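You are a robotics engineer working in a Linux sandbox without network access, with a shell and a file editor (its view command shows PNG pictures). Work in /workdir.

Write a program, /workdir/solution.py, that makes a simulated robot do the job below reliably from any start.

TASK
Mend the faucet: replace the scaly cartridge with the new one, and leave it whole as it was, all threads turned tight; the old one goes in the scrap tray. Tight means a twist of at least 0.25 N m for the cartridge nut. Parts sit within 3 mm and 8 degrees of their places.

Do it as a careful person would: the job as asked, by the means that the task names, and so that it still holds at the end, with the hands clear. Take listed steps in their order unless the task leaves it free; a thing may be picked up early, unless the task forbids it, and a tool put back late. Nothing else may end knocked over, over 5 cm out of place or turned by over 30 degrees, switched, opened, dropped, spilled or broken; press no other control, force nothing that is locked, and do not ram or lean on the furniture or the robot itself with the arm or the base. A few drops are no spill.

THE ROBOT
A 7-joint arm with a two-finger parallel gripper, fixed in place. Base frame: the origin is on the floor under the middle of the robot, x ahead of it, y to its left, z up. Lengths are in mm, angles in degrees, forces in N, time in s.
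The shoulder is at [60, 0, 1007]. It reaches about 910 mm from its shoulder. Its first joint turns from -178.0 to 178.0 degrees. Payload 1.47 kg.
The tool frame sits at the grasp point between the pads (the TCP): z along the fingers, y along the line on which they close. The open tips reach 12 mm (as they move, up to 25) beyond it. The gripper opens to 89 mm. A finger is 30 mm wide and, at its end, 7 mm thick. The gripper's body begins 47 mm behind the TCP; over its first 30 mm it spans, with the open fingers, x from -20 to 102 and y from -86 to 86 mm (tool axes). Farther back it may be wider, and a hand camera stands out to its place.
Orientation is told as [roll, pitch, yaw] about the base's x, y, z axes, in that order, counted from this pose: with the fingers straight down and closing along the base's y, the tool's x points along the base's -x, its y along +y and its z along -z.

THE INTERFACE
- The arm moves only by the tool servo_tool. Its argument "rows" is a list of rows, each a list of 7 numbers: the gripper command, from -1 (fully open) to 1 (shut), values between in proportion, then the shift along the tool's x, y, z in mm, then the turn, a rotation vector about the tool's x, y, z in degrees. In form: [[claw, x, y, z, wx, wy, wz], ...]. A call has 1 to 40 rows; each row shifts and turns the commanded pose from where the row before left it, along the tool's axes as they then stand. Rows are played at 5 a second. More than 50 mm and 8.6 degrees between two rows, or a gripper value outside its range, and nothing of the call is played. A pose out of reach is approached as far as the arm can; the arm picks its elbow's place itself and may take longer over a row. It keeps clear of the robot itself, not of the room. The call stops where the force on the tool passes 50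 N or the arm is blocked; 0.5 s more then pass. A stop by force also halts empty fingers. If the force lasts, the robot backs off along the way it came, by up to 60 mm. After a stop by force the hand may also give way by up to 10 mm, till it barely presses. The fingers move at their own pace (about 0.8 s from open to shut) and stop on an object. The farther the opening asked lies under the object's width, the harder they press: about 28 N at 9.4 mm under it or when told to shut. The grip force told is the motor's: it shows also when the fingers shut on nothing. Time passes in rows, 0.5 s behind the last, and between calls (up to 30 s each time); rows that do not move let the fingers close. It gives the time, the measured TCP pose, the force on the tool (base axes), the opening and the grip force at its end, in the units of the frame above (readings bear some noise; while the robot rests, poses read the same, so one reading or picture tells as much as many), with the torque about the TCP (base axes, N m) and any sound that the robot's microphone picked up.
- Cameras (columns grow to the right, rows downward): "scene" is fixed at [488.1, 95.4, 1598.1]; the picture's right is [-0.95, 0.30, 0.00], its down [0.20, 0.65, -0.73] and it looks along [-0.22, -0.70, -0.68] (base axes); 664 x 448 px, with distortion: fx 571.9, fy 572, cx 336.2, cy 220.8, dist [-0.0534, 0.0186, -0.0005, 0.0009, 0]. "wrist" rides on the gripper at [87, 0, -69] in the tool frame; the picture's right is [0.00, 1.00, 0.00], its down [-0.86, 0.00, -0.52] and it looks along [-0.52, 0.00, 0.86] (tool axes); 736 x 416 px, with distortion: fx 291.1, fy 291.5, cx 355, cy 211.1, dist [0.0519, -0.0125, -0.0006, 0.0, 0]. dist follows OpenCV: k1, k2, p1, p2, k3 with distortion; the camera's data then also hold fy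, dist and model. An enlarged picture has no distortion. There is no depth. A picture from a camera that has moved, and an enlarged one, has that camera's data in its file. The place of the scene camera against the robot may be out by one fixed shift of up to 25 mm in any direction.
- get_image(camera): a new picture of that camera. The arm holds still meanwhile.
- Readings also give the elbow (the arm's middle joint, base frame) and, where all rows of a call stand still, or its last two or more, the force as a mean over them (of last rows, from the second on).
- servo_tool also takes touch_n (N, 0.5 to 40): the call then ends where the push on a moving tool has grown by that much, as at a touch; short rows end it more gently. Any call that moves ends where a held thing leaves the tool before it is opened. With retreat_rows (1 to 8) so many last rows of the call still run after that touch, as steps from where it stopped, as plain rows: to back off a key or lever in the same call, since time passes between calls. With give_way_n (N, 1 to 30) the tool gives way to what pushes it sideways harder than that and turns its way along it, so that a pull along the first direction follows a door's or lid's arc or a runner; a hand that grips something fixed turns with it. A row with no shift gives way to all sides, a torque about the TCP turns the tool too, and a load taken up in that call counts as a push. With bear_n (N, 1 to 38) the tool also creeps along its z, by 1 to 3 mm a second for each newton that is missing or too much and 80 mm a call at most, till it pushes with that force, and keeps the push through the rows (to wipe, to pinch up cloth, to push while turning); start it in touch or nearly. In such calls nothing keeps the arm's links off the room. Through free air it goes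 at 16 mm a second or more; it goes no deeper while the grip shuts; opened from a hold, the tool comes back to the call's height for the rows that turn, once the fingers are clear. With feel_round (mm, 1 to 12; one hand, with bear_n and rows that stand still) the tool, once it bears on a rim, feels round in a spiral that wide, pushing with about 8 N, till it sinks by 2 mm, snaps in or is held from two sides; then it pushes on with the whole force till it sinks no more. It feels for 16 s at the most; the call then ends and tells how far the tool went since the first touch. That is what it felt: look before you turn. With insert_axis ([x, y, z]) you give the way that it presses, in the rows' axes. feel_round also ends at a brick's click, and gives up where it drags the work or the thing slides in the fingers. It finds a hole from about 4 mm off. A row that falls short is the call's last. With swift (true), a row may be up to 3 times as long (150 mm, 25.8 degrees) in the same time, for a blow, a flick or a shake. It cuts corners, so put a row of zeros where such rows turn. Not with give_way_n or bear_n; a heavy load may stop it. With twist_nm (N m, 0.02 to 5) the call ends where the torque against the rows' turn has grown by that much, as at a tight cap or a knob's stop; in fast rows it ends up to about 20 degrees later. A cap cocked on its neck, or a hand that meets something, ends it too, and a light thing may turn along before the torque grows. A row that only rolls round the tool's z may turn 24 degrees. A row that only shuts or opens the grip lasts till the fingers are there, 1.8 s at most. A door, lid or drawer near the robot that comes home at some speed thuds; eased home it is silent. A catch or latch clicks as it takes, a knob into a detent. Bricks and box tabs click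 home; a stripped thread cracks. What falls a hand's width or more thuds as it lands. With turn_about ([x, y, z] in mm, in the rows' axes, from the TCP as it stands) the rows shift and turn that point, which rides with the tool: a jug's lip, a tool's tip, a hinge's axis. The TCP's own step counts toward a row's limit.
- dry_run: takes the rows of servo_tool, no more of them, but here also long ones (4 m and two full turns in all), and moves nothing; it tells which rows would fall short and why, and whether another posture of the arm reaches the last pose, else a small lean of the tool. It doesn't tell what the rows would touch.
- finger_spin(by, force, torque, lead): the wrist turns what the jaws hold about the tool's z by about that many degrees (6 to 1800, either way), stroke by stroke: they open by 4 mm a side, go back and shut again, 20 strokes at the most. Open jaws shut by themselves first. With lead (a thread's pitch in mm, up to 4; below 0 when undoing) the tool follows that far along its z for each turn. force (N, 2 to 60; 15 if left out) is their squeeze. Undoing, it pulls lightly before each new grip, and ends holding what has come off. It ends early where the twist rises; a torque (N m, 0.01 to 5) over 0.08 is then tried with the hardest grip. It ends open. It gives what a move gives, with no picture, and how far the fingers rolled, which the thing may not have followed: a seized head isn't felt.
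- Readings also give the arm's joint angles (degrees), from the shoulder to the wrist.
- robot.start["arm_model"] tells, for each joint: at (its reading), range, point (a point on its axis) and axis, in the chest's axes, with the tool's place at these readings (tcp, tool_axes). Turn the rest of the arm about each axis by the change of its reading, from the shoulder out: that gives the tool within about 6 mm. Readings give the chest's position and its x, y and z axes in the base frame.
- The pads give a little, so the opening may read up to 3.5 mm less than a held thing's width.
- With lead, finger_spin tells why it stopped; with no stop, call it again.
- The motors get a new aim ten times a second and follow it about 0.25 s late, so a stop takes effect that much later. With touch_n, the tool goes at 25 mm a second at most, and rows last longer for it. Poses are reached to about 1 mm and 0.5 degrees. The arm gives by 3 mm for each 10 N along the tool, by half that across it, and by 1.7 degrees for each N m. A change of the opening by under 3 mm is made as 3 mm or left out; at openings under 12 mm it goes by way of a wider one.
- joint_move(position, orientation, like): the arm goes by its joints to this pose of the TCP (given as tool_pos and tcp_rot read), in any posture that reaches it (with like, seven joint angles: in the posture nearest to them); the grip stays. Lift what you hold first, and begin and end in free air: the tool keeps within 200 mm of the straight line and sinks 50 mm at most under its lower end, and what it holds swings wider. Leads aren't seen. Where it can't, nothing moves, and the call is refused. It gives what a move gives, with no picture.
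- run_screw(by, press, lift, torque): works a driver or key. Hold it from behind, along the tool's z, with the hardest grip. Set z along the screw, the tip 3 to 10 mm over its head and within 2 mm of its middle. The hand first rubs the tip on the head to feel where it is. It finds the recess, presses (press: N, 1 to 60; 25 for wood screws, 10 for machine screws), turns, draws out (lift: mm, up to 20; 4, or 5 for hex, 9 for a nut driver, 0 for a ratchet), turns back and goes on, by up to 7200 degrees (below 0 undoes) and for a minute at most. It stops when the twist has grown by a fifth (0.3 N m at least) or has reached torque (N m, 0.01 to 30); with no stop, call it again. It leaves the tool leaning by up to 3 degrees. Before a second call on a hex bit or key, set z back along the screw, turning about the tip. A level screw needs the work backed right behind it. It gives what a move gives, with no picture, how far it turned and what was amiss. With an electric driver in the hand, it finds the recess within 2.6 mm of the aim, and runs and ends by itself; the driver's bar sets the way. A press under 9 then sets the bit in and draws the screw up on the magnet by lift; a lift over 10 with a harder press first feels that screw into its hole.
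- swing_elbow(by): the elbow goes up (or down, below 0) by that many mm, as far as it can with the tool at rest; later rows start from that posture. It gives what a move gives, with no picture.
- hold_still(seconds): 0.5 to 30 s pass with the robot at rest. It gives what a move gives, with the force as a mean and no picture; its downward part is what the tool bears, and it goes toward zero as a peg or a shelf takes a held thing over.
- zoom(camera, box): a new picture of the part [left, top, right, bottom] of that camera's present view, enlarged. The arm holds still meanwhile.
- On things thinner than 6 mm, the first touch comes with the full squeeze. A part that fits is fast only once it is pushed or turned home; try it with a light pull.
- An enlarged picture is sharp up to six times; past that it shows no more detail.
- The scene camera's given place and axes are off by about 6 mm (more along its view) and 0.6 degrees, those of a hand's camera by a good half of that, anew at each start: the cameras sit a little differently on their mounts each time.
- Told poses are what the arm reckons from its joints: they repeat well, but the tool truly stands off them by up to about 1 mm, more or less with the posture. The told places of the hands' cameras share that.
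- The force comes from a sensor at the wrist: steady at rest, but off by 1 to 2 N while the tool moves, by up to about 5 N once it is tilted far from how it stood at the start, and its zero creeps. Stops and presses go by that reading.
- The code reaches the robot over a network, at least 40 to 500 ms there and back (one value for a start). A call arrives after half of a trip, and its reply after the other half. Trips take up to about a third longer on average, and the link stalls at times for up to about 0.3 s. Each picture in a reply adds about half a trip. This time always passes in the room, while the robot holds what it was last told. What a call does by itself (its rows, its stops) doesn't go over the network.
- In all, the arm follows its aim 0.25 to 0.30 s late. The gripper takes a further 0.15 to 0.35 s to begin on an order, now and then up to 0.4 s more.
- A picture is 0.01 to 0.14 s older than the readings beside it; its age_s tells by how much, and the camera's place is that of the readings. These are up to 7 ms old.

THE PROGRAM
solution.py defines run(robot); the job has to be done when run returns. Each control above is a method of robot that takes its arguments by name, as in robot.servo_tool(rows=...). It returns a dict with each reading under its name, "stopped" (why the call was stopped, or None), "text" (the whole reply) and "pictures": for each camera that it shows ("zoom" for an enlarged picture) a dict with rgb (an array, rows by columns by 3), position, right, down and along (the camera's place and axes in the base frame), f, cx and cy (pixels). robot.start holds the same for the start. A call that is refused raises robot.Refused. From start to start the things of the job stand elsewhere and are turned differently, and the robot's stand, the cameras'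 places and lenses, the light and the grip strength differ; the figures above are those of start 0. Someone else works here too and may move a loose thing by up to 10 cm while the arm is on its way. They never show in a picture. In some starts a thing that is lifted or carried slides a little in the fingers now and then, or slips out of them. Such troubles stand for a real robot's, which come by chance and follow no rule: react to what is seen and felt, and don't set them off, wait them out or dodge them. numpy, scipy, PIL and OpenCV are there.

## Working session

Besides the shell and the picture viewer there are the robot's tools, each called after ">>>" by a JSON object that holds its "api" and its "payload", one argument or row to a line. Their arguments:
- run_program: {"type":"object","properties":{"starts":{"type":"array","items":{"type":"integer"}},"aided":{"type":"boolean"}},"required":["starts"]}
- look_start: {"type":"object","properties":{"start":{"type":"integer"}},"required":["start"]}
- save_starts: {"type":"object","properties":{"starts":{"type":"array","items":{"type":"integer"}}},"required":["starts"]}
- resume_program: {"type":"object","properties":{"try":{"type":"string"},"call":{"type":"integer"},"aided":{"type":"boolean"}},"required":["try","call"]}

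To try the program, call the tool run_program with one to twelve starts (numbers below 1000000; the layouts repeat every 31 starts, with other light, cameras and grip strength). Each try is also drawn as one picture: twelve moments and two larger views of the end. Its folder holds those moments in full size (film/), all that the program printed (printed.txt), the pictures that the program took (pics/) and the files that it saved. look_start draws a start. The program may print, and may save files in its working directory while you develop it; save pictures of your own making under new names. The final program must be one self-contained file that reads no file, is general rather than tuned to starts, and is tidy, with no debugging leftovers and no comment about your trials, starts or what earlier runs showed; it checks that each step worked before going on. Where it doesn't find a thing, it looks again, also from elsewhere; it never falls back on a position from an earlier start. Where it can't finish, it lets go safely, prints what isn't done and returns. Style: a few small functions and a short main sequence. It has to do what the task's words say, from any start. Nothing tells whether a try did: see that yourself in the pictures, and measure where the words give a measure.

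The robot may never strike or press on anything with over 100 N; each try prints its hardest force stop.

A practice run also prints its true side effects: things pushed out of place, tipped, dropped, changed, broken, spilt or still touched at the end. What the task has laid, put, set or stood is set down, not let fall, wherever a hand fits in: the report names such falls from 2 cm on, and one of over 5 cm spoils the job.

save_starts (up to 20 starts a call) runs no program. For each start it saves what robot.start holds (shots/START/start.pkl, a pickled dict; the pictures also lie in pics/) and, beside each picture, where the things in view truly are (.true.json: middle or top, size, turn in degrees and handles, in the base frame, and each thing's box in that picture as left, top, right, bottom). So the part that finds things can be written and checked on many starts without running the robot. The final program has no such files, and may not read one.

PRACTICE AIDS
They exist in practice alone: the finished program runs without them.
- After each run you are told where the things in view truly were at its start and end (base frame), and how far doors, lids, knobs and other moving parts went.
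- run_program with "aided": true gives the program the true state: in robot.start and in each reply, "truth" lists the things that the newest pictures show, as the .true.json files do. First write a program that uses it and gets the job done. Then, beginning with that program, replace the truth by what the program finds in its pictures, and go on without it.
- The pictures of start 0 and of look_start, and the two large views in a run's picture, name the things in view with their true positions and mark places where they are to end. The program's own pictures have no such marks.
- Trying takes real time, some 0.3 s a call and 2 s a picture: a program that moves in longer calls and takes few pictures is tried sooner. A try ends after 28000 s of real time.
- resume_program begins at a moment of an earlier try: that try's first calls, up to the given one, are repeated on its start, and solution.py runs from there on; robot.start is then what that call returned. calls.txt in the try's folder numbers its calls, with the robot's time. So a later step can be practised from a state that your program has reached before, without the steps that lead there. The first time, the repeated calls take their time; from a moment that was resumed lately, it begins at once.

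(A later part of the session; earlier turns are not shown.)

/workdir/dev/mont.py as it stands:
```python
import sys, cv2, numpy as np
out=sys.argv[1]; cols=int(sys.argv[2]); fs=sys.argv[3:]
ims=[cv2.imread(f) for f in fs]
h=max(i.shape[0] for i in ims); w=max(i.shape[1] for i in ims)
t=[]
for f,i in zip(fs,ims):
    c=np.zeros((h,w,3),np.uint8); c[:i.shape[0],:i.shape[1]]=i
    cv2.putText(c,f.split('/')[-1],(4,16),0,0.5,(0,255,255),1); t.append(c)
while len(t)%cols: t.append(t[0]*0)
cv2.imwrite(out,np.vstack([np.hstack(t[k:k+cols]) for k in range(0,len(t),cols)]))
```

>>> {"api": "run_program", "payload": {
  "starts": [0],
  "aided": true
}}

```text
start 0: the program ran to its end; ended at 93 s after 64 calls; force stops 0; side effects: mixer handle is still touched; picture: runs/005_start0/film.png
truly, at the start (base frame, mm): new cartridge middle [335.0, -475.0, 860.0], turned -81.0 degrees; faucet handle middle [529.0, -440.0, 983.0], turned -135.0 degrees; cover ring middle [506.0, -463.0, 960.0], turned -135.0 degrees; mixer scrap top [344.0, -638.0, 824.0], turned -106.0 degrees
truly, at the end (base frame, mm): new cartridge middle [335.0, -475.0, 860.0], turned -81.0 degrees; faucet handle middle [529.0, -441.0, 1011.0], turned -135.0 degrees; cartridge nut middle [506.0, -463.0, 953.0], turned -135.0 degrees; cover ring middle [506.0, -463.0, 960.0], turned -135.0 degrees; scaly cartridge middle [506.0, -463.0, 950.0], turned -135.0 degrees; mixer scrap top [344.0, -638.0, 824.0], turned -106.0 degrees; spare faucet body middle [526.0, -443.0, 886.0], turned -135.0 degrees; lipstick cap middle [686.0, -502.0, 871.0], turned -135.0 degrees; towel tongs middle [542.0, -620.0, 828.0], turned -135.0 degrees; lipstick middle [686.0, -502.0, 853.0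], turned -135.0 degrees; sprung arm of the tongs middle [551.0, -649.0, 828.0], turned to 12.0 degrees (shut 0.0, open 12.0); makeup sponge middle [746.0, -463.0, 834.0]; scrap tray middle [344.0, -638.0, 831.0], turned -106.0 degrees; hair dryer middle [621.0, -791.0, 853.0], turned -135.0 degrees; face cream lid middle [820.0, -566.0, 866.0], turned -135.0 degrees; right bench drawer middle [539.0, -536.0, 669.0], slid to 0.0 (shut 0.0, open 400.0)
truly, parts that move: sprung arm of the tongs turns from 0 (shut) to 12 (open) degrees: 12 at the start, 12 to 12 on the way, 12 at the end; right bench drawer slides from 0 (shut) to 400 (open) mm: 0 at the start, 0 to 0 on the way, 0 at the end; straightener arm turns from -9 (shut) to 0 (open) degrees: -9 at the start, -9 to -9 on the way, -9 at the end
me': 'new cartridge', 'centre': [335.0, -475.0, 860.0], 'size': [35.0, 35.0, 80.0], 'yaw': -81.0, 'tilt': 0, 'foot_top_z': [820.0, 900.0]}, {'name': 'faucet handle', 'centre': [529.0, -441.0, 1011.0], 'size': [109.0, 44.0, 29.0], 'yaw': -135.0, 'tilt': 4, 'foot_top_z': [994.0, 1029.0]}, {'name': 'cover ring', 'centre': [506.0, -463.0, 960.0], 'size': [49.0, 49.0, 16.0], 'yaw': -135.0, 'tilt': 0, 'foot_top_z': [952.0, 968.0]}, {'name': 'mixer scrap', 'top': [344.0, -638.0, 824.0], 'size': [94.0, 84.0], 'yaw': -106.0}, {'name': 'spare faucet body', 'centre': [526.0, -443.0, 886.0], 'size': [178.0, 120.0, 132.0], 'yaw': -135.0, 'tilt': 0, 'foot_top_z': [820.0, 952.0]}, {'name': 'lipstick cap', 'centre': [686.0, -502.0, 871.0], 'size': [21.0, 20.0, 42.0], 'yaw': -135.0, 'tilt': 0, 'foot_top_z': [850.0, 892.0]}, {'name': 'towel tongs', 'centre': [542.0, -620.0, 828.0], 'size': [230.0, 11.0, 16.0], 'yaw': -135.0, 'tilt': 0, 'foot_top_z': [820.0, 836.0]}, {'name': 'lipstick',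 'centre': [686.0, -502.0, 853.0], 'size': [21.0, 21.0, 66.0], 'yaw': -135.0, 'tilt': 0, 'foot_top_z': [820.0, 886.0]}, {'name': 'sprung arm of the tongs', 'centre': [551.0, -649.0, 828.0], 'handles': [[554.0, -649.0, 828.0]], 'moves': 'turns', 'axis': [0.0, 0.0, 1.0], 'pivot': [612.0, -555.0, 828.0], 'now': 12.0, 'shut_open': [0.0, 12.0]}, {'name': 'makeup sponge', 'centre': [746.0, -463.0, 834.0], 'corners': [[765.0, -482.0, 834.0], [765.0, -444.0, 834.0], [728.0, -444.0, 834.0], [727.0, -482.0, 834.0]], 'top_z': 848.0}, {'name': 'scrap tray', 'centre': [344.0, -638.0, 831.0], 'size': [100.0, 90.0, 22.0], 'yaw': -106.0, 'tilt': 0, 'foot_top_z': [820.0, 842.0]}, {'name': 'hair dryer', 'centre': [621.0, -791.0, 853.0], 'size': [177.0, 189.0, 74.0], 'yaw': -135.0, 'tilt': 5, 'foot_top_z': [806.0, 900.0]}, {'name': 'face cream lid', 'centre': [820.0, -566.0, 866.0], 'size': [65.0, 62.0, 14.0], 'yaw': -135.0, 'tilt': 0, 'foot_top_z': [859.0, 872.0]}, {'name': 'right bench drawer', 'centre': [539.0, -536.0, 669.0], 'handles': [[377.0, -373.0, 692.0]], 'moves': 'slides', 'axis': [-0.71, 0.71, 0.0], 'now': 0.0, 'shut_open': [0.0, 400.0]}, {'name': 'straightener arm', 'centre': [759.0, -681.0, 872.0], 'handles': [[770.0, -692.0, 877.0]], 'moves': 'turns', 'axis': [-0.71, -0.71, 0.0], 'pivot': [856.0, -778.0, 844.0], 'now': -9.0, 'shut_open': [-9.0, 0.0]}, {'name': 'face cream jar', 'centre': [820.0, -566.0, 844.0], 'size': [64.0, 64.0, 48.0], 'yaw': -135.0, 'tilt': 0, 'foot_top_z': [820.0, 868.0]}]
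```

```bash
cd /workdir/runs/005_start0; cut -c1-420 printed.txt; python3 ../../dev/mont.py ../../pics/m.png 2 w0.png w1.png s0.png
```

```text
##  | clock: 2.4 | tool_pos: [430.9, -349.7, 1050.2] | tcp_rot: [-0.1, -0.2, 45.0] | ft_force: [0.6, -0.2, 0.3] | torque: [0.03, 0.09, 0.01] | gripper_width: 88.9 | gripper_force: 0.0 | joint angles: [-57.0, 6.0, 14.4, 96.3, -1.3, 77.8, 92.6] | elbow: [114.9, -61.1, 1292.9] | joints allow a turn about the tool's z of: [80.0, -270.0] | chest position: [0.1, -0.0, 1007.1] | chest axes: [[1.0, 0.0, 0.0], [0.0, 1.0, 0.0]
# pre t 6.9 p [430.2, -349.5, 852.0] r [0.2, 0.0, 44.9] F [0.2, -0.4, -0.2] T [0.06, 0.03, 0.0] w 88.9 0.0 stop None
# touch 89 t 10.2 p [429.9, -349.6, 831.8] r [-0.2, 0.4, 45.5] F [0.1, 0.5, 1.5] T [0.03, -0.01, 0.04] w 88.9 0.1 stop stopped in row 13: the force on the tool changed by as much as was asked; the commanded pose now lies on the row's line, as far along as the tool got
# still t 11.3 p [430.0, -349.8, 831.8] r [-0.2, 0.4, 45.4] F [0.0, 0.4, 1.3] T [0.02, 0.0, 0.03] w 88.9 0.2 stop None
# pre t 15.2 p [430.3, -349.9, 852.2] r [0.0, -0.1, 44.9] F [0.3, -0.3, 0.0] T [0.04, 0.05, 0.0] w 70.0 0.1 stop None
# touch 70 t 17.9 p [430.6, -350.4, 838.0] r [-0.1, -0.1, 44.9] F [-0.3, 0.3, 1.4] T [0.02, 0.01, 0.01] w 70.0 0.0 stop stopped in row 10: the force on the tool changed by as much as was asked; the commanded pose now lies on the row's line, as far along as the tool got
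# still t 19.0 p [430.6, -350.4, 838.0] r [-0.1, -0.1, 44.9] F [-0.2, 0.3, 1.2] T [0.01, 0.01, 0.01] w 70.0 0.0 stop None
# pre t 22.9 p [430.6, -350.1, 851.6] r [0.4, 0.2, 44.9] F [0.0, -0.4, 0.3] T [0.05, 0.01, 0.0] w 58.1 0.0 stop None
# touch 58 t 25.3 p [430.5, -350.4, 841.0] r [0.0, -0.1, 45.4] F [0.5, -0.1, 0.2] T [0.01, 0.04, 0.0] w 58.1 0.1 stop stopped in row 9: the force on the tool changed by as much as was asked; the commanded pose now lies on the row's line, as far along as the tool got
# still t 26.4 p [430.4, -350.4, 841.0] r [0.0, -0.1, 45.4] F [0.3, 0.1, -0.1] T [-0.02, 0.05, 0.0] w 58.1 0.1 stop None
# pre t 30.4 p [430.0, -349.8, 851.6] r [0.0, 0.2, 44.9] F [0.3, -0.1, 0.0] T [0.01, 0.04, 0.01] w 49.9 0.1 stop None
# touch 50 t 32.4 p [430.2, -350.3, 842.6] r [0.1, 0.2, 44.9] F [0.3, -0.2, 0.3] T [0.03, 0.03, 0.0] w 49.9 0.0 stop stopped in row 7: the force on the tool changed by as much as was asked; the commanded pose now lies on the row's line, as far along as the tool got
# still t 33.5 p [430.3, -350.3, 842.6] r [0.0, 0.2, 44.9] F [0.1, 0.0, 0.1] T [0.01, 0.02, 0.0] w 49.9 0.1 stop None
# pre t 37.2 p [430.3, -350.0, 851.5] r [0.1, 0.2, 45.4] F [0.2, -0.4, 0.0] T [0.06, 0.03, 0.0] w 44.0 0.0 stop None
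# touch 44 t 39.2 p [430.2, -350.4, 843.2] r [0.1, 0.1, 44.9] F [0.0, -0.1, 0.5] T [0.03, 0.01, 0.01] w 44.0 0.0 stop stopped in row 7: the force on the tool changed by as much as was asked; the commanded pose now lies on the row's line, as far along as the tool got
# still t 40.3 p [430.3, -350.5, 843.2] r [0.1, 0.2, 44.9] F [-0.1, -0.2, 0.2] T [0.04, 0.0, 0.01] w 44.0 0.0 stop None
# pre t 44.2 p [429.8, -350.0, 852.2] r [0.2, -0.3, 44.6] F [0.1, -0.5, -0.1] T [0.07, 0.02, 0.0] w 34.8 0.0 stop None
# touch 35 t 46.1 p [430.4, -350.4, 844.1] r [0.1, -0.3, 44.6] F [0.0, -0.3, 0.1] T [0.05, 0.03, 0.0] w 34.8 0.2 stop stopped in row 6: the force on the tool changed by as much as was asked; the commanded pose now lies on the row's line, as far along as the tool got
# still t 47.3 p [429.4, -350.3, 844.2] r [0.1, -0.3, 44.6] F [0.2, -0.4, -0.1] T [0.06, 0.04, 0.0] w 34.8 0.1 stop None
# pre t 51.4 p [430.5, -350.0, 851.6] r [-0.1, 0.2, 45.1] F [0.0, -0.3, -0.1] T [0.04, 0.0, -0.01] w 24.0 0.0 stop None
# touch 24 t 53.2 p [430.8, -350.2, 844.6] r [-0.1, 0.2, 45.1] F [-0.1, 0.0, 0.5] T [0.03, 0.02, 0.01] w 24.0 0.2 stop stopped in row 6: the force on the tool changed by as much as was asked; the commanded pose now lies on the row's line, as far along as the tool got
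# still t 54.3 p [430.8, -350.2, 844.7] r [-0.1, 0.2, 45.1] F [0.0, -0.1, 0.2] T [0.03, 0.02, 0.01] w 24.0 0.1 stop None
# pre t 58.2 p [430.3, -350.1, 851.8] r [-0.1, 0.2, 45.1] F [0.2, -0.1, 0.1] T [0.02, 0.03, 0.0] w 9.9 0.0 stop None
# touch 10 t 60.0 p [430.5, -350.4, 844.7] r [-0.1, 0.1, 45.1] F [-0.1, -0.3, 0.2] T [0.07, 0.01, 0.0] w 9.9 0.1 stop stopped in row 6: the force on the tool changed by as much as was asked; the commanded pose now lies on the row's line, as far along as the tool got
# still t 61.1 p [430.5, -350.4, 844.7] r [-0.1, 0.2, 45.1] F [0.1, -0.5, 0.0] T [0.07, 0.02, 0.0] w 9.9 0.1 stop None
# pre t 64.9 p [430.0, -350.3, 851.6] r [-0.1, 0.2, 45.1] F [-0.3, 0.0, -0.3] T [-0.01, -0.04, 0.0] w 0.0 22.6 stop None
# touch 0 t 66.7 p [430.2, -350.0, 844.0] r [-0.1, 0.2, 45.1] F [-0.2, 0.2, 0.4] T [0.01, 0.0, 0.0] w 0.0 22.6 stop stopped in row 6: the force on the tool changed by as much as was asked; the commanded pose now lies on the row's line, as far along as the tool got
# still t 67.8 p [430.3, -350.0, 844.0] r [-0.1, 0.2, 45.1] F [-0.2, 0.2, 0.2] T [0.0, -0.01, 0.01] w 0.0 22.9 stop None
##  | clock: 68.7 | tool_pos: [429.2, -350.7, 859.8] | tcp_rot: [0.2, -0.3, 45.1] | ft_force: [-0.2, -0.3, -0.2] | torque: [0.04, -0.03, 0.0] | gripper_width: 0.0 | gripper_force: 22.5 | joint angles: [-54.1, 15.3, 11.1, 116.6, -3.5, 48.6, 93.8] | elbow: [143.1, -96.9, 1275.8] | joints allow a turn about the tool's z of: [80.0, -300.0] | chest position: [0.1, -0.0, 1007.1] | chest axes: [[1.0, 0.0, 0.0], [0.0, 1.0, 0
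##  | clock: 74.3 | tool_pos: [506.6, -463.4, 1041.6] | tcp_rot: [0.1, 0.0, 45.0] | ft_force: [-0.1, -0.3, 0.2] | torque: [0.05, -0.01, 0.01] | gripper_width: 70.0 | gripper_force: 0.1 | joint angles: [-49.4, 40.2, 7.0, 47.7, -4.5, 92.4, 90.8] | elbow: [214.0, -170.0, 1197.0] | joints allow a turn about the tool's z of: [90.0, -280.0] | chest position: [0.1, -0.0, 1007.1] | chest axes: [[1.0, 0.0, 0.0], [0.0, 1.0, 0.
##  | clock: 77.2 | tool_pos: [506.8, -463.5, 992.9] | tcp_rot: [0.2, 0.0, 45.0] | ft_force: [0.0, -0.3, -0.2] | mean force: [0.07, -0.16, -0.15] | torque: [0.05, 0.0, 0.0] | gripper_width: 70.0 | gripper_force: 0.1 | joint angles: [-51.9, 37.5, 10.0, 60.5, -6.1, 82.7, 91.9] | elbow: [201.9, -167.0, 1208.0] | joints allow a turn about the tool's z of: [90.0, -280.0] | chest position: [0.1, -0.0, 1007.1] | chest axes:
##  | clock: 79.1 | tool_pos: [506.0, -463.1, 994.4] | tcp_rot: [-0.2, -0.2, 45.0] | ft_force: [-2.7, 1.8, 1.8] | mean force: [-1.38, 0.88, 0.97] | torque: [0.06, 0.03, -0.01] | gripper_width: 43.6 | gripper_force: 27.7 | joint angles: [-52.1, 36.8, 10.0, 61.3, -5.9, 82.1, 91.8] | elbow: [200.9, -165.8, 1211.1] | joints allow a turn about the tool's z of: [90.0, -280.0] | chest position: [-0.0, 0.1, 1007.1] | chest a
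# still t 80.2 p [506.1, -463.1, 994.4] r [-0.2, -0.2, 45.0] F [-2.7, 1.8, 1.9] T [0.06, 0.02, -0.01] w 43.6 27.3 stop None
# pull t 81.9 p [506.2, -463.0, 996.7] r [0.2, 0.1, 45.0] F [-2.3, 1.5, -1.1] T [0.02, -0.01, 0.0] w 43.6 27.4 stop None
# pull t 83.3 p [506.3, -463.1, 1001.4] r [0.0, 0.1, 45.0] F [-0.9, 1.4, -0.9] T [0.08, -0.03, -0.01] w 43.6 28.3 stop None
# pull t 84.8 p [506.2, -463.2, 1005.3] r [0.0, 0.1, 45.0] F [0.0, 0.0, -0.7] T [0.01, -0.03, -0.01] w 43.6 27.8 stop None
# pull t 86.2 p [506.4, -462.9, 1009.9] r [0.0, 0.1, 45.0] F [-0.2, -0.2, -0.9] T [0.04, -0.04, 0.0] w 43.6 28.1 stop None
# pull t 87.7 p [506.4, -462.8, 1013.3] r [0.0, 0.1, 45.0] F [-0.2, -0.1, -1.0] T [0.01, -0.02, -0.01] w 43.6 28.4 stop None
# pull t 89.2 p [506.7, -463.3, 1018.6] r [-0.1, -0.3, 45.1] F [0.2, 0.0, -0.7] T [0.01, 0.03, 0.0] w 43.6 28.0 stop None
# pull t 90.6 p [506.3, -463.8, 1021.3] r [-0.1, -0.2, 45.1] F [-0.2, 0.0, -0.7] T [-0.01, -0.03, 0.0] w 43.6 27.8 stop None
# pull t 92.1 p [506.4, -463.5, 1025.5] r [0.1, 0.5, 45.0] F [-0.1, 0.0, -0.7] T [0.0, -0.01, 0.0] w 43.6 27.9 stop None
[{'name': 'new cartridge', 'centre': [335.0, -475.0, 860.0], 'size': [35.0, 35.0, 80.0], 'yaw': -81.0, 'tilt': 0, 'foot_top_z': [820.0, 900.0]}, {'name': 'faucet handle', 'centre': [529.0, -441.0, 1011.0], 'size': [109.0, 44.0, 29.0], 'yaw': -135.0, 'tilt': 4, 'foot_top_z': [994.0, 1029.0]}, {'name': 'cover ring', 'centre': [506.0, -463.0, 960.0], 'size': [49.0, 49.0, 16.0], 'yaw': -135.0, 'tilt': 0, 'foot_top_z': [9
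```

View /workdir/pics/m.png

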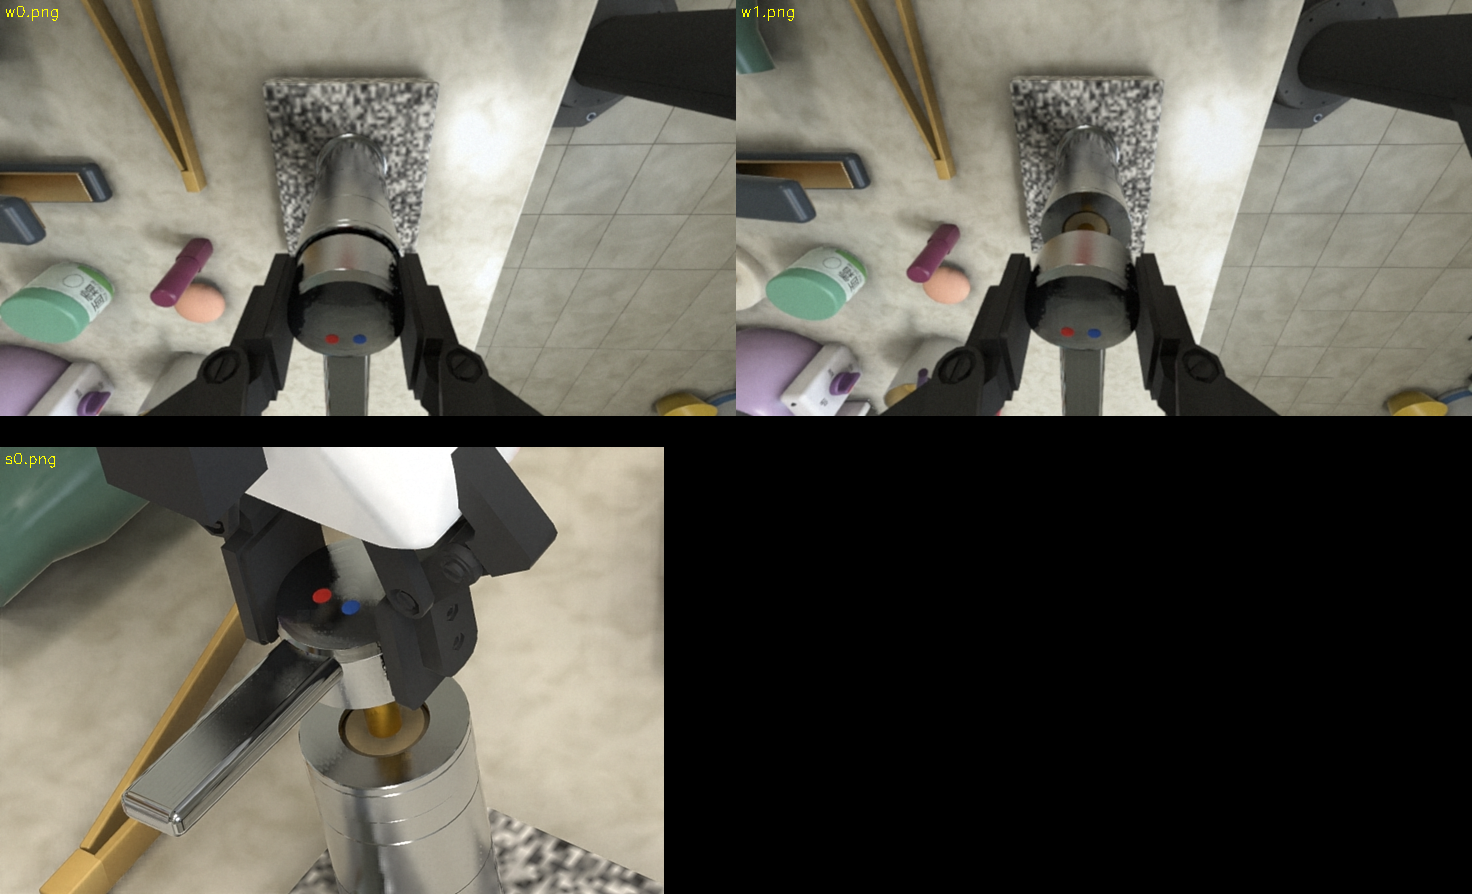

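```bash
cd /workdir; python3 - <<'E'
import json, numpy as np
u=np.array([1,1])/2**.5; v=np.array([-1,1])/2**.5
for s in range(31):
    th={}
    for c in ('scene','wrist'):
        for t in json.load(open(f'shots/{s}/pics/000_{c}.true.json'))['things']: th.setdefault(t['name'],t)
    F=np.array(th['cover ring']['centre'][:2]); f=lambda p:np.round([(np.array(p[:2])-F)@u,(np.array(p[:2])-F)@v])
    print(s,'cart',f(th['new cartridge']['centre']),'tray',f(th['mixer scrap']['top']),'shoulder',f([60,0]),'r',round(np.hypot(F[0]-60,F[1])), round(np.hypot(th['mixer scrap']['top'][0]-60,th['mixer scrap']['top'][1])))
E
cat > dev/base.py <<'E'
import numpy as np, cv2, pickle
from scipy.spatial.transform import Rotation as Rot
R0 = np.diag([-1.0, 1.0, -1.0])
def rot(yaw, pitch=0.0, roll=0.0):
    return Rot.from_euler('xyz', [roll, pitch, yaw], degrees=True).as_matrix() @ R0
def claw_for(w):
    return float(np.clip(1 - 2 * w / 89.0, -1, 1))
U = np.array([1, 1, 0]) / 2 ** .5; V = np.array([-1, 1, 0]) / 2 ** .5; Z = np.array([0, 0, 1.])
class Arm:
    def __init__(s, robot, claw=-1.0):
        s.r = robot; s.claw = claw; s.note(robot.start); s.sync()
    def sync(s):
        s.cp = s.p.copy(); s.cR = s.R.copy()
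    def note(s, rep):
        s.last = rep
        if 'tool_pos' in rep:
            s.p = np.array(rep['tool_pos'], float)
            s.R = Rot.from_euler('xyz', rep['tcp_rot'], degrees=True).as_matrix() @ R0
        return rep
    def show(s, tag=''):
        t = [l for l in s.last['text'].split('\n') if not l.startswith(('chest', 'elbow'))]
        print('##', tag, '|', ' | '.join(t))
    def brief(s, tag=''):
        r = s.last
        print('#', tag, 't', r.get('clock'), 'p', r.get('tool_pos'), 'r', r.get('tcp_rot'), 'F', r.get('ft_force'), 'T', r.get('torque'), 'w', r.get('gripper_width'), r.get('gripper_force'), 'stop', (r['stopped'] or '')[:60])
    def rows_to(s, p, R, step=40.0, turn=8.0):
        dp = np.asarray(p, float) - s.cp
        rv = Rot.from_matrix(s.cR.T @ R).as_rotvec()
        n = max(1, int(np.ceil(max(np.linalg.norm(dp) / step, np.degrees(np.linalg.norm(rv)) / turn))))
        rows = []
        for i in range(n):
            Ri = s.cR @ Rot.from_rotvec(rv * i / n).as_matrix()
            rows.append([s.claw, *map(float, Ri.T @ dp / n), *map(float, np.degrees(rv) / n)])
        return rows
    def move(s, p, R=None, step=40.0, turn=8.0, hold=0, **kw):
        R = s.cR if R is None else R
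        rows = s.rows_to(p, R, step, turn) + [[s.claw, 0, 0, 0, 0, 0, 0]] * hold
        s.cp = np.array(p, float); s.cR = R
        for i in range(0, len(rows), 40):
            rep = s.note(s.r.servo_tool(rows=rows[i:i + 40], **kw))
            if rep['stopped'] or 'out of reach' in rep['text']:
                s.sync(); break
        return rep
    def fine(s, p, R, n=3, v=False):
        for i in range(n):
            e = np.asarray(p) - s.p; dR = R @ s.R.T
            if v: s.brief(f'fine {np.round(e,2)}')
            if np.linalg.norm(e) < 0.25 and np.degrees(Rot.from_matrix(dR).magnitude()) < 0.2: break
            s.cp = s.p.copy(); s.cR = s.R.copy(); s.move(p, R, hold=1)
    def grip(s, w, n=1):
        s.claw = claw_for(w)
        return s.note(s.r.servo_tool(rows=[[s.claw, 0, 0, 0, 0, 0, 0]] * n))
    def still(s, t=0.5):
        return s.note(s.r.hold_still(seconds=t))
    def pic(s, cam='wrist'):
        return s.r.get_image(camera=cam)['pictures'][cam]
    def zoom_at(s, cam, c, pt, half):
        uv = project(c, np.array(pt, float))
        h, w = c['rgb'].shape[:2]
        hw = half * w / h
        box = [uv[0] - hw, uv[1] - half, uv[0] + hw, uv[1] + half]
        box = [int(round(np.clip(b, 0, m))) for b, m in zip(box, (w, h, w, h))]
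        return s.r.zoom(camera=cam, box=box)['pictures']['zoom']
    def tr(s, *names):
        rep = s.r.get_image(camera='scene')
        for t in rep.get('truth', []):
            if any(n in t['name'] for n in names): print('   TRUE', t)
def project(c, P):
    d = np.asarray(P, float) - c['position']
    z = d @ c['along']; x = d @ c['right'] / z; y = d @ c['down'] / z
    if c.get('dist') is not None:
        k1, k2, p1, p2, k3 = c['dist']; r2 = x * x + y * y
        g = 1 + k1 * r2 + k2 * r2 ** 2 + k3 * r2 ** 3
        x, y = x * g + 2 * p1 * x * y + p2 * (r2 + 2 * x * x), y * g + p1 * (r2 + 2 * y * y) + 2 * p2 * x * y
    return np.stack([c['cx'] + c['f'] * x, c['cy'] + c.get('fy', c['f']) * y], -1)
def save(name, c):
    cv2.imwrite(name + '.png', c['rgb'][..., ::-1]); pickle.dump(c, open(name + '.pkl', 'wb'))
E
cat > dev/e3.py <<'E'
def run(robot):
    a = Arm(robot)
    F = np.array([506, -463, 0.]); C = np.array([335, -475, 860.])
    s = robot.start['pictures']['scene']
    R = rot(45)
    a.move(F + Z * 1040, R, hold=2); a.brief(); a.grip(70)
    a.move(F + Z * 994, R, step=15, hold=2); a.brief()
    for i in range(3):
        a.still(); a.brief('still')
    a.fine(F + Z * 994, R, 5, True)
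    a.grip(0); a.brief()
    a.move(F + Z * 1035, R, step=10); a.brief(); a.tr('handle')
    P = F + U * 150 + V * 110
    a.move(P + Z * 1035, R, step=25); a.tr('handle')
    a.move(P + Z * 860, R, step=25); a.tr('handle')
    save('w_h0', a.pic())
    a.move(P + Z * 835, R, step=2, touch_n=3); a.brief('touch'); a.tr('handle')
    a.grip(70); a.tr('handle')
    a.move(P + Z * 900, R); a.tr('handle')
    c = a.pic(); save('w_h1', c); save('z_h1', a.zoom_at('wrist', c, P + Z * 835, 60))
    a.move(P + Z * 1030, R)
    a.move(F + Z * 1030, R, hold=2)
    c = a.pic(); save('w_r0', c); save('z_r0', a.zoom_at('wrist', c, F + Z * 965, 50))
    save('s0', a.zoom_at('scene', s, F + Z * 960, 38))
    a.tr('ring', 'nut', 'scaly', 'body')
    a.move(F + Z * 977, R, step=15, hold=2); a.brief()
    a.grip(0); a.still(); a.brief('grip')
    a.note(robot.finger_spin(by=-720, lead=-1.5, force=15)); a.show('spin')
    a.tr('ring', 'nut', 'scaly', 'body')
    save('s1', a.zoom_at('scene', s, F + Z * 960, 38))
    save('w_r1', a.pic())
E
cat dev/base.py dev/e3.py > solution.py
```

```text
0 cart [-129.  112.] tray [-238.   -9.] shoulder [ 12. 643.] r 643 698
1 cart [-23. 112.] tray [-211.   23.] shoulder [-88. 642.] r 648 631
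2 cart [-108.   56.] tray [-254.   36.] shoulder [ 62. 642.] r 645 683
3 cart [  0. 124.] tray [-188.   23.] shoulder [-88. 593.] r 599 579
4 cart [  4. 100.] tray [-230.    9.] shoulder [ 13. 593.] r 593 632
5 cart [ 21. 124.] tray [-153.   33.] shoulder [ 12. 643.] r 643 632
6 cart [-57. 107.] tray [-175.   51.] shoulder [-88. 642.] r 648 598
7 cart [-101.  141.] tray [-210.   -6.] shoulder [ 62. 543.] r 547 613
8 cart [-106.  141.] tray [-237.   35.] shoulder [ 62. 593.] r 596 633
9 cart [-102.  117.] tray [-188.   24.] shoulder [-37. 643.] r 644 637
10 cart [ 32. 100.] tray [-166.   23.] shoulder [-88. 642.] r 648 624
11 cart [  9. 114.] tray [-180.   34.] shoulder [ 12. 643.] r 643 638
12 cart [-102.  107.] tray [-156.  -52.] shoulder [-37. 643.] r 644 705
13 cart [-64. 115.] tray [-196.   71.] shoulder [112. 542.] r 554 563
14 cart [-98.  79.] tray [-206.   -4.] shoulder [-88. 543.] r 550 559
15 cart [-112.   42.] tray [-211.   85.] shoulder [-37. 643.] r 644 584
16 cart [-101.   64.] tray [-243.  -46.] shoulder [ 12. 643.] r 643 734
17 cart [-115.   35.] tray [-226.  -12.] shoulder [-37. 542.] r 544 585
18 cart [-49. 129.] tray [-158.   13.] shoulder [112. 643.] r 653 685
19 cart [-55. 103.] tray [-223.   63.] shoulder [-37. 643.] r 644 609
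20 cart [-109.   74.] tray [-165.  -31.] shoulder [ 13. 593.] r 593 649
21 cart [-60. 128.] tray [-182.   20.] shoulder [ 62. 543.] r 547 578
22 cart [-165.  -16.] tray [-152.   94.] shoulder [-88. 642.] r 648 552
23 cart [-104.   16.] tray [-234.   54.] shoulder [-37. 643.] r 644 620
24 cart [-14. 120.] tray [-136.   57.] shoulder [ 12. 542.] r 542 507
25 cart [-136.   40.] tray [-245.   -1.] shoulder [ 62. 593.] r 596 669
26 cart [-13. 115.] tray [-170.  -30.] shoulder [ 12. 542.] r 542 601
27 cart [ 48. 105.] tray [-162.   19.] shoulder [ 12. 542.] r 542 551
28 cart [-134.   86.] tray [-161.  -28.] shoulder [ 12. 643.] r 643 693
29 cart [-25. 103.] tray [-216.  -34.] shoulder [-37. 542.] r 544 603
30 cart [-103.   66.] tray [-215.   44.] shoulder [ 62. 642.] r 645 659
```

>>> {"api": "run_program", "payload": {
  "starts": [0],
  "aided": true
}}

```text
start 0: the program ran to its end; ended at 43 s after 40 calls; force stops 0; side effects: mixer dome is still touched; picture: runs/006_start0/film.png
truly, at the start (base frame, mm): new cartridge middle [335.0, -475.0, 860.0], turned -81.0 degrees; faucet handle middle [529.0, -440.0, 983.0], turned -135.0 degrees; cover ring middle [506.0, -463.0, 960.0], turned -135.0 degrees; mixer scrap top [344.0, -638.0, 824.0], turned -106.0 degrees
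truly, at the end (base frame, mm): new cartridge middle [335.0, -475.0, 860.0], turned -81.0 degrees; faucet handle middle [558.0, -257.0, 834.0], turned -135.0 degrees; cartridge nut middle [506.0, -463.0, 953.0], turned -135.0 degrees; cover ring middle [507.0, -463.0, 960.0], turned -130.0 degrees; scaly cartridge middle [506.0, -463.0, 950.0], turned -135.0 degrees; mixer scrap top [344.0, -638.0, 824.0], turned -106.0 degrees; spare faucet body middle [526.0, -443.0, 886.0], turned -135.0 degrees; lipstick cap middle [686.0, -502.0, 871.0], turned -135.0 degrees; towel tongs middle [542.0, -620.0, 828.0], turned -135.0 degrees; lipstick middle [686.0, -502.0, 853.0], turned -135.0 degrees; sprung arm of the tongs middle [551.0, -649.0, 828.0], turned to 12.0 degrees (shut 0.0, open 12.0); makeup sponge middle [746.0, -463.0, 834.0]; scrap tray middle [344.0, -638.0, 831.0], turned -106.0 degrees; right bench drawer middle [539.0, -536.0, 669.0], slid to 0.0 (shut 0.0, open 400.0); hair dryer middle [621.0, -791.0, 853.0], turned -135.0 degrees; face cream lid middle [820.0, -566.0, 866.0], turned -135.0 degrees
truly, parts that move: sprung arm of the tongs turns from 0 (shut) to 12 (open) degrees: 12 at the start, 12 to 12 on the way, 12 at the end; straightener arm turns from -9 (shut) to 0 (open) degrees: -9 at the start, -9 to -9 on the way, -9 at the end; right bench drawer slides from 0 (shut) to 400 (open) mm: 0 at the start, 0 to 0 on the way, 0 at the end; hair dryer switch slides from 0 (shut) to 18 (open) mm: 0 at the start, 0 to 0 on the way, 0 at the end
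': -135.0, 'tilt': 1, 'foot_top_z': [834.0, 865.0]}
# touch t 26.4 p [534.6, -278.8, 844.3] r [0.2, -0.2, 45.1] F [0.4, -0.5, 0.2] T [0.05, 0.03, -0.01] w 43.6 28.1 stop stopped in row 10: the force on the tool changed by as much 
   TRUE {'name': 'faucet handle', 'centre': [558.0, -256.0, 834.0], 'size': [109.0, 44.0, 29.0], 'yaw': -135.0, 'tilt': 1, 'foot_top_z': [819.0, 850.0]}
   TRUE {'name': 'faucet handle', 'centre': [558.0, -257.0, 834.0], 'size': [109.0, 44.0, 29.0], 'yaw': -135.0, 'tilt': 0, 'foot_top_z': [820.0, 849.0]}
   TRUE {'name': 'faucet handle', 'centre': [558.0, -257.0, 834.0], 'size': [109.0, 44.0, 29.0], 'yaw': -135.0, 'tilt': 0, 'foot_top_z': [820.0, 849.0]}
   TRUE {'name': 'cartridge nut', 'centre': [506.0, -463.0, 953.0], 'size': [38.0, 41.0, 20.0], 'yaw': -135.0, 'tilt': 0, 'foot_top_z': [942.0, 963.0]}
   TRUE {'name': 'cover ring', 'centre': [506.0, -463.0, 960.0], 'size': [49.0, 49.0, 16.0], 'yaw': -135.0, 'tilt': 0, 'foot_top_z': [952.0, 968.0]}
   TRUE {'name': 'scaly cartridge', 'centre': [506.0, -463.0, 950.0], 'size': [35.0, 35.0, 80.0], 'yaw': -135.0, 'tilt': 0, 'foot_top_z': [910.0, 990.0]}
   TRUE {'name': 'spare faucet body', 'centre': [526.0, -443.0, 886.0], 'size': [178.0, 120.0, 132.0], 'yaw': -135.0, 'tilt': 0, 'foot_top_z': [820.0, 952.0]}
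#  t 35.9 p [506.4, -463.1, 977.1] r [-0.1, 0.1, 45.1] F [0.0, -0.4, -0.2] T [0.06, 0.01, -0.01] w 70.0 0.1 stop 
# grip t 39.0 p [506.0, -462.6, 977.6] r [0.1, 0.1, 45.1] F [0.1, -0.6, 0.0] T [0.08, 0.02, 0.0] w 48.8 27.7 stop 
## spin | clock: 42.2 | tool_pos: [506.9, -462.4, 977.9] | tcp_rot: [0.1, 0.1, 55.2] | ft_force: [-0.4, -0.4, 0.0] | torque: [0.09, 0.01, 0.0] | gripper_width: 48.8 | gripper_force: 27.1 | joint angles: [-53.8, 37.1, 12.9, 63.9, -8.0, 79.9, 82.7] | heard: pop | fingers rolled: -10.0 | strokes: 1 | stopped: it has come off its thread and is still held
   TRUE {'name': 'cartridge nut', 'centre': [506.0, -463.0, 953.0], 'size': [38.0, 41.0, 20.0], 'yaw': -135.0, 'tilt': 0, 'foot_top_z': [942.0, 963.0]}
   TRUE {'name': 'cover ring', 'centre': [507.0, -463.0, 960.0], 'size': [49.0, 49.0, 16.0], 'yaw': -130.0, 'tilt': 0, 'foot_top_z': [952.0, 968.0]}
   TRUE {'name': 'scaly cartridge', 'centre': [506.0, -463.0, 950.0], 'size': [35.0, 35.0, 80.0], 'yaw': -135.0, 'tilt': 0, 'foot_top_z': [910.0, 990.0]}
   TRUE {'name': 'spare faucet body', 'centre': [526.0, -443.0, 886.0], 'size': [178.0, 120.0, 132.0], 'yaw': -135.0, 'tilt': 0, 'foot_top_z': [820.0, 952.0]}
```

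```bash
cd /workdir/runs/006_start0; cut -c1-220 printed.txt | head -20; tail -12 calls.txt; python3 ../../dev/mont.py ../../pics/m.png 2 w_h1.png z_h1.png w_r0.png z_r0.png s0.png s1.png
```

```text
#  t 3.2 p [506.0, -463.8, 1040.4] r [-0.3, 0.2, 44.8] F [0.3, -0.3, 0.1] T [0.03, 0.05, 0.01] w 88.9 0.0 stop 
#  t 6.3 p [505.5, -462.8, 994.6] r [-0.3, 0.2, 44.8] F [0.2, -0.5, 0.0] T [0.07, 0.04, 0.01] w 70.0 0.1 stop 
# still t 7.4 p [505.5, -462.9, 994.7] r [-0.3, 0.2, 44.8] F [0.2, -0.5, -0.1] T [0.07, 0.04, 0.0] w 70.0 0.0 stop 
# still t 8.5 p [505.5, -462.9, 994.6] r [-0.3, 0.2, 44.8] F [0.1, -0.5, -0.1] T [0.08, 0.03, 0.01] w 70.0 0.1 stop 
# still t 9.7 p [505.5, -462.9, 994.7] r [-0.3, 0.2, 44.8] F [0.1, -0.6, -0.2] T [0.09, 0.03, 0.01] w 70.0 0.0 stop 
# fine [ 0.5 -0.1 -0.7] t 9.7 p [505.5, -462.9, 994.7] r [-0.3, 0.2, 44.8] F [0.1, -0.6, -0.2] T [0.09, 0.03, 0.01] w 70.0 0.0 stop 
# fine [-0.4  0.   0.7] t 10.7 p [506.4, -463.0, 993.3] r [0.3, -0.2, 45.1] F [0.1, -0.1, -0.2] T [0.01, 0.03, 0.0] w 70.0 0.1 stop 
# fine [-0.3  0.3 -0.7] t 11.7 p [506.3, -463.3, 994.7] r [0.2, -0.2, 45.1] F [0.3, -0.1, 0.0] T [0.01, 0.05, 0.01] w 70.0 0.1 stop 
# fine [-0.2  0.3  0.4] t 12.8 p [506.2, -463.3, 993.6] r [0.0, 0.3, 45.1] F [0.1, -0.3, 0.0] T [0.04, 0.02, 0.0] w 70.0 0.0 stop 
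# fine [ 1.1 -0.5 -0.3] t 13.8 p [504.9, -462.5, 994.3] r [-0.4, 0.0, 44.6] F [0.1, -0.4, -0.1] T [0.06, 0.02, -0.01] w 70.0 0.0 stop 
#  t 16.8 p [505.9, -463.2, 993.9] r [0.5, -0.2, 45.1] F [-2.4, 1.4, 0.4] T [0.05, 0.04, 0.0] w 43.6 27.5 stop 
#  t 18.5 p [506.0, -463.6, 1034.6] r [0.4, -0.2, 45.1] F [0.0, -0.3, -0.9] T [0.05, 0.01, -0.01] w 43.6 28.4 stop 
   TRUE {'name': 'faucet handle', 'centre': [529.0, -441.0, 1024.0], 'size': [109.0, 44.0, 29.0], 'yaw': -135.0, 'tilt': 1, 'foot_top_z': [1009.0, 1040.0]}
   TRUE {'name': 'faucet handle', 'centre': [557.0, -257.0, 1025.0], 'size': [109.0, 44.0, 29.0], 'yaw': -135.0, 'tilt': 1, 'foot_top_z': [1009.0, 1041.0]}
   TRUE {'name': 'faucet handle', 'centre': [558.0, -256.0, 850.0], 'size': [109.0, 44.0, 29.0], 'yaw': -135.0, 'tilt': 1, 'foot_top_z': [834.0, 865.0]}
# touch t 26.4 p [534.6, -278.8, 844.3] r [0.2, -0.2, 45.1] F [0.4, -0.5, 0.2] T [0.05, 0.03, -0.01] w 43.6 28.1 stop stopped in row 10: the force on the tool changed by as much 
   TRUE {'name': 'faucet handle', 'centre': [558.0, -256.0, 834.0], 'size': [109.0, 44.0, 29.0], 'yaw': -135.0, 'tilt': 1, 'foot_top_z': [819.0, 850.0]}
   TRUE {'name': 'faucet handle', 'centre': [558.0, -257.0, 834.0], 'size': [109.0, 44.0, 29.0], 'yaw': -135.0, 'tilt': 0, 'foot_top_z': [820.0, 849.0]}
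   TRUE {'name': 'faucet handle', 'centre': [558.0, -257.0, 834.0], 'size': [109.0, 44.0, 29.0], 'yaw': -135.0, 'tilt': 0, 'foot_top_z': [820.0, 849.0]}
   TRUE {'name': 'cartridge nut', 'centre': [506.0, -463.0, 953.0], 'size': [38.0, 41.0, 20.0], 'yaw': -135.0, 'tilt': 0, 'foot_top_z': [942.0, 963.0]}
29 33.3 s servo_tool
30 33.4 s get_image
31 33.6 s zoom
32 33.8 s zoom
33 34.0 s get_image
34 35.9 s servo_tool
35 37.9 s servo_tool
36 39.0 s hold_still
37 42.2 s finger_spin
38 42.4 s get_image
39 42.6 s zoom
40 42.8 s get_image
```

View /workdir/pics/m.png

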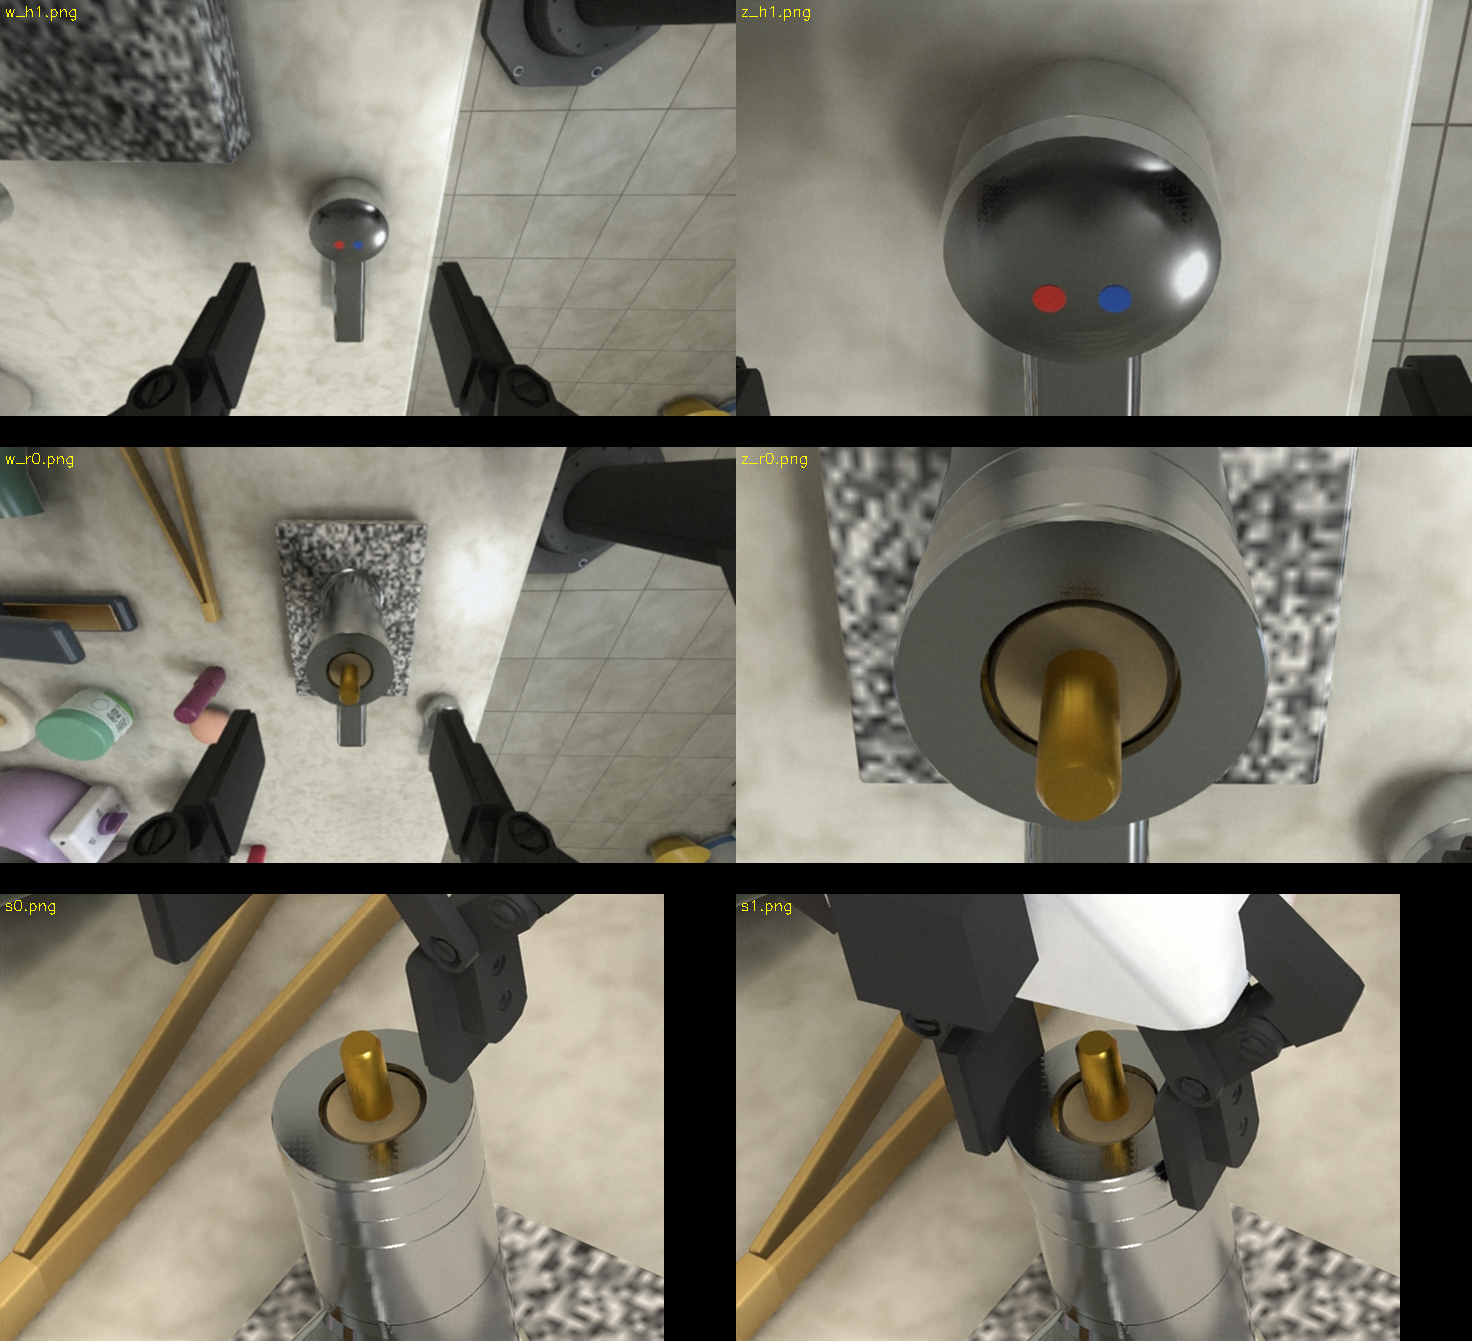

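```bash
cd /workdir; cat > dev/e4.py <<'E'
def run(robot):
    a = Arm(robot, claw=1.0)
    F = np.array([506, -463, 0.]); C = np.array([335, -475, 860.])
    s = a.pic('scene')
    R = rot(45); a.cp = F + Z * 977; a.cR = R
    for i in range(6):
        a.move(a.cp + Z * 1.5, hold=2); a.show('pull') if 'heard' in a.last['text'] else a.brief('pull')
    a.tr('ring')
    a.move(F + Z * 1025, step=10, hold=2); a.show(); a.tr('ring')
    save('w0', a.pic())
    save('s0', a.zoom_at('scene', s, F + Z * 980, 38))
    P = F + U * 170 + V * 10
    a.move(P + Z * 1025, step=25)
    a.move(P + Z * 855, step=25)
    a.move(P + Z * 835, R, step=2, touch_n=3); a.brief('touch'); a.tr('ring')
    a.grip(70); a.tr('ring')
    a.move(P + Z * 900, R)
    c = a.pic(); save('w_h1', c); save('z_h1', a.zoom_at('wrist', c, P + Z * 828, 50))
    a.move(P + Z * 1030, R)
    a.move(F + Z * 1030, R, hold=2)
    c = a.pic(); save('w_r0', c); save('z_r0', a.zoom_at('wrist', c, F + Z * 960, 50))
    a.move(F + Z * 1030 - U * 90, R, hold=2)
    c = a.pic(); save('w_r1', c); save('z_r1', a.zoom_at('wrist', c, F + Z * 960, 40))
    save('s1', a.zoom_at('scene', s, F + Z * 960, 38))
    a.move(F + Z * 1030, R, hold=2)
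    a.tr('ring', 'nut', 'scaly', 'body')
E
cat dev/base.py dev/e4.py > solution.py
```

```text
(no output)
```

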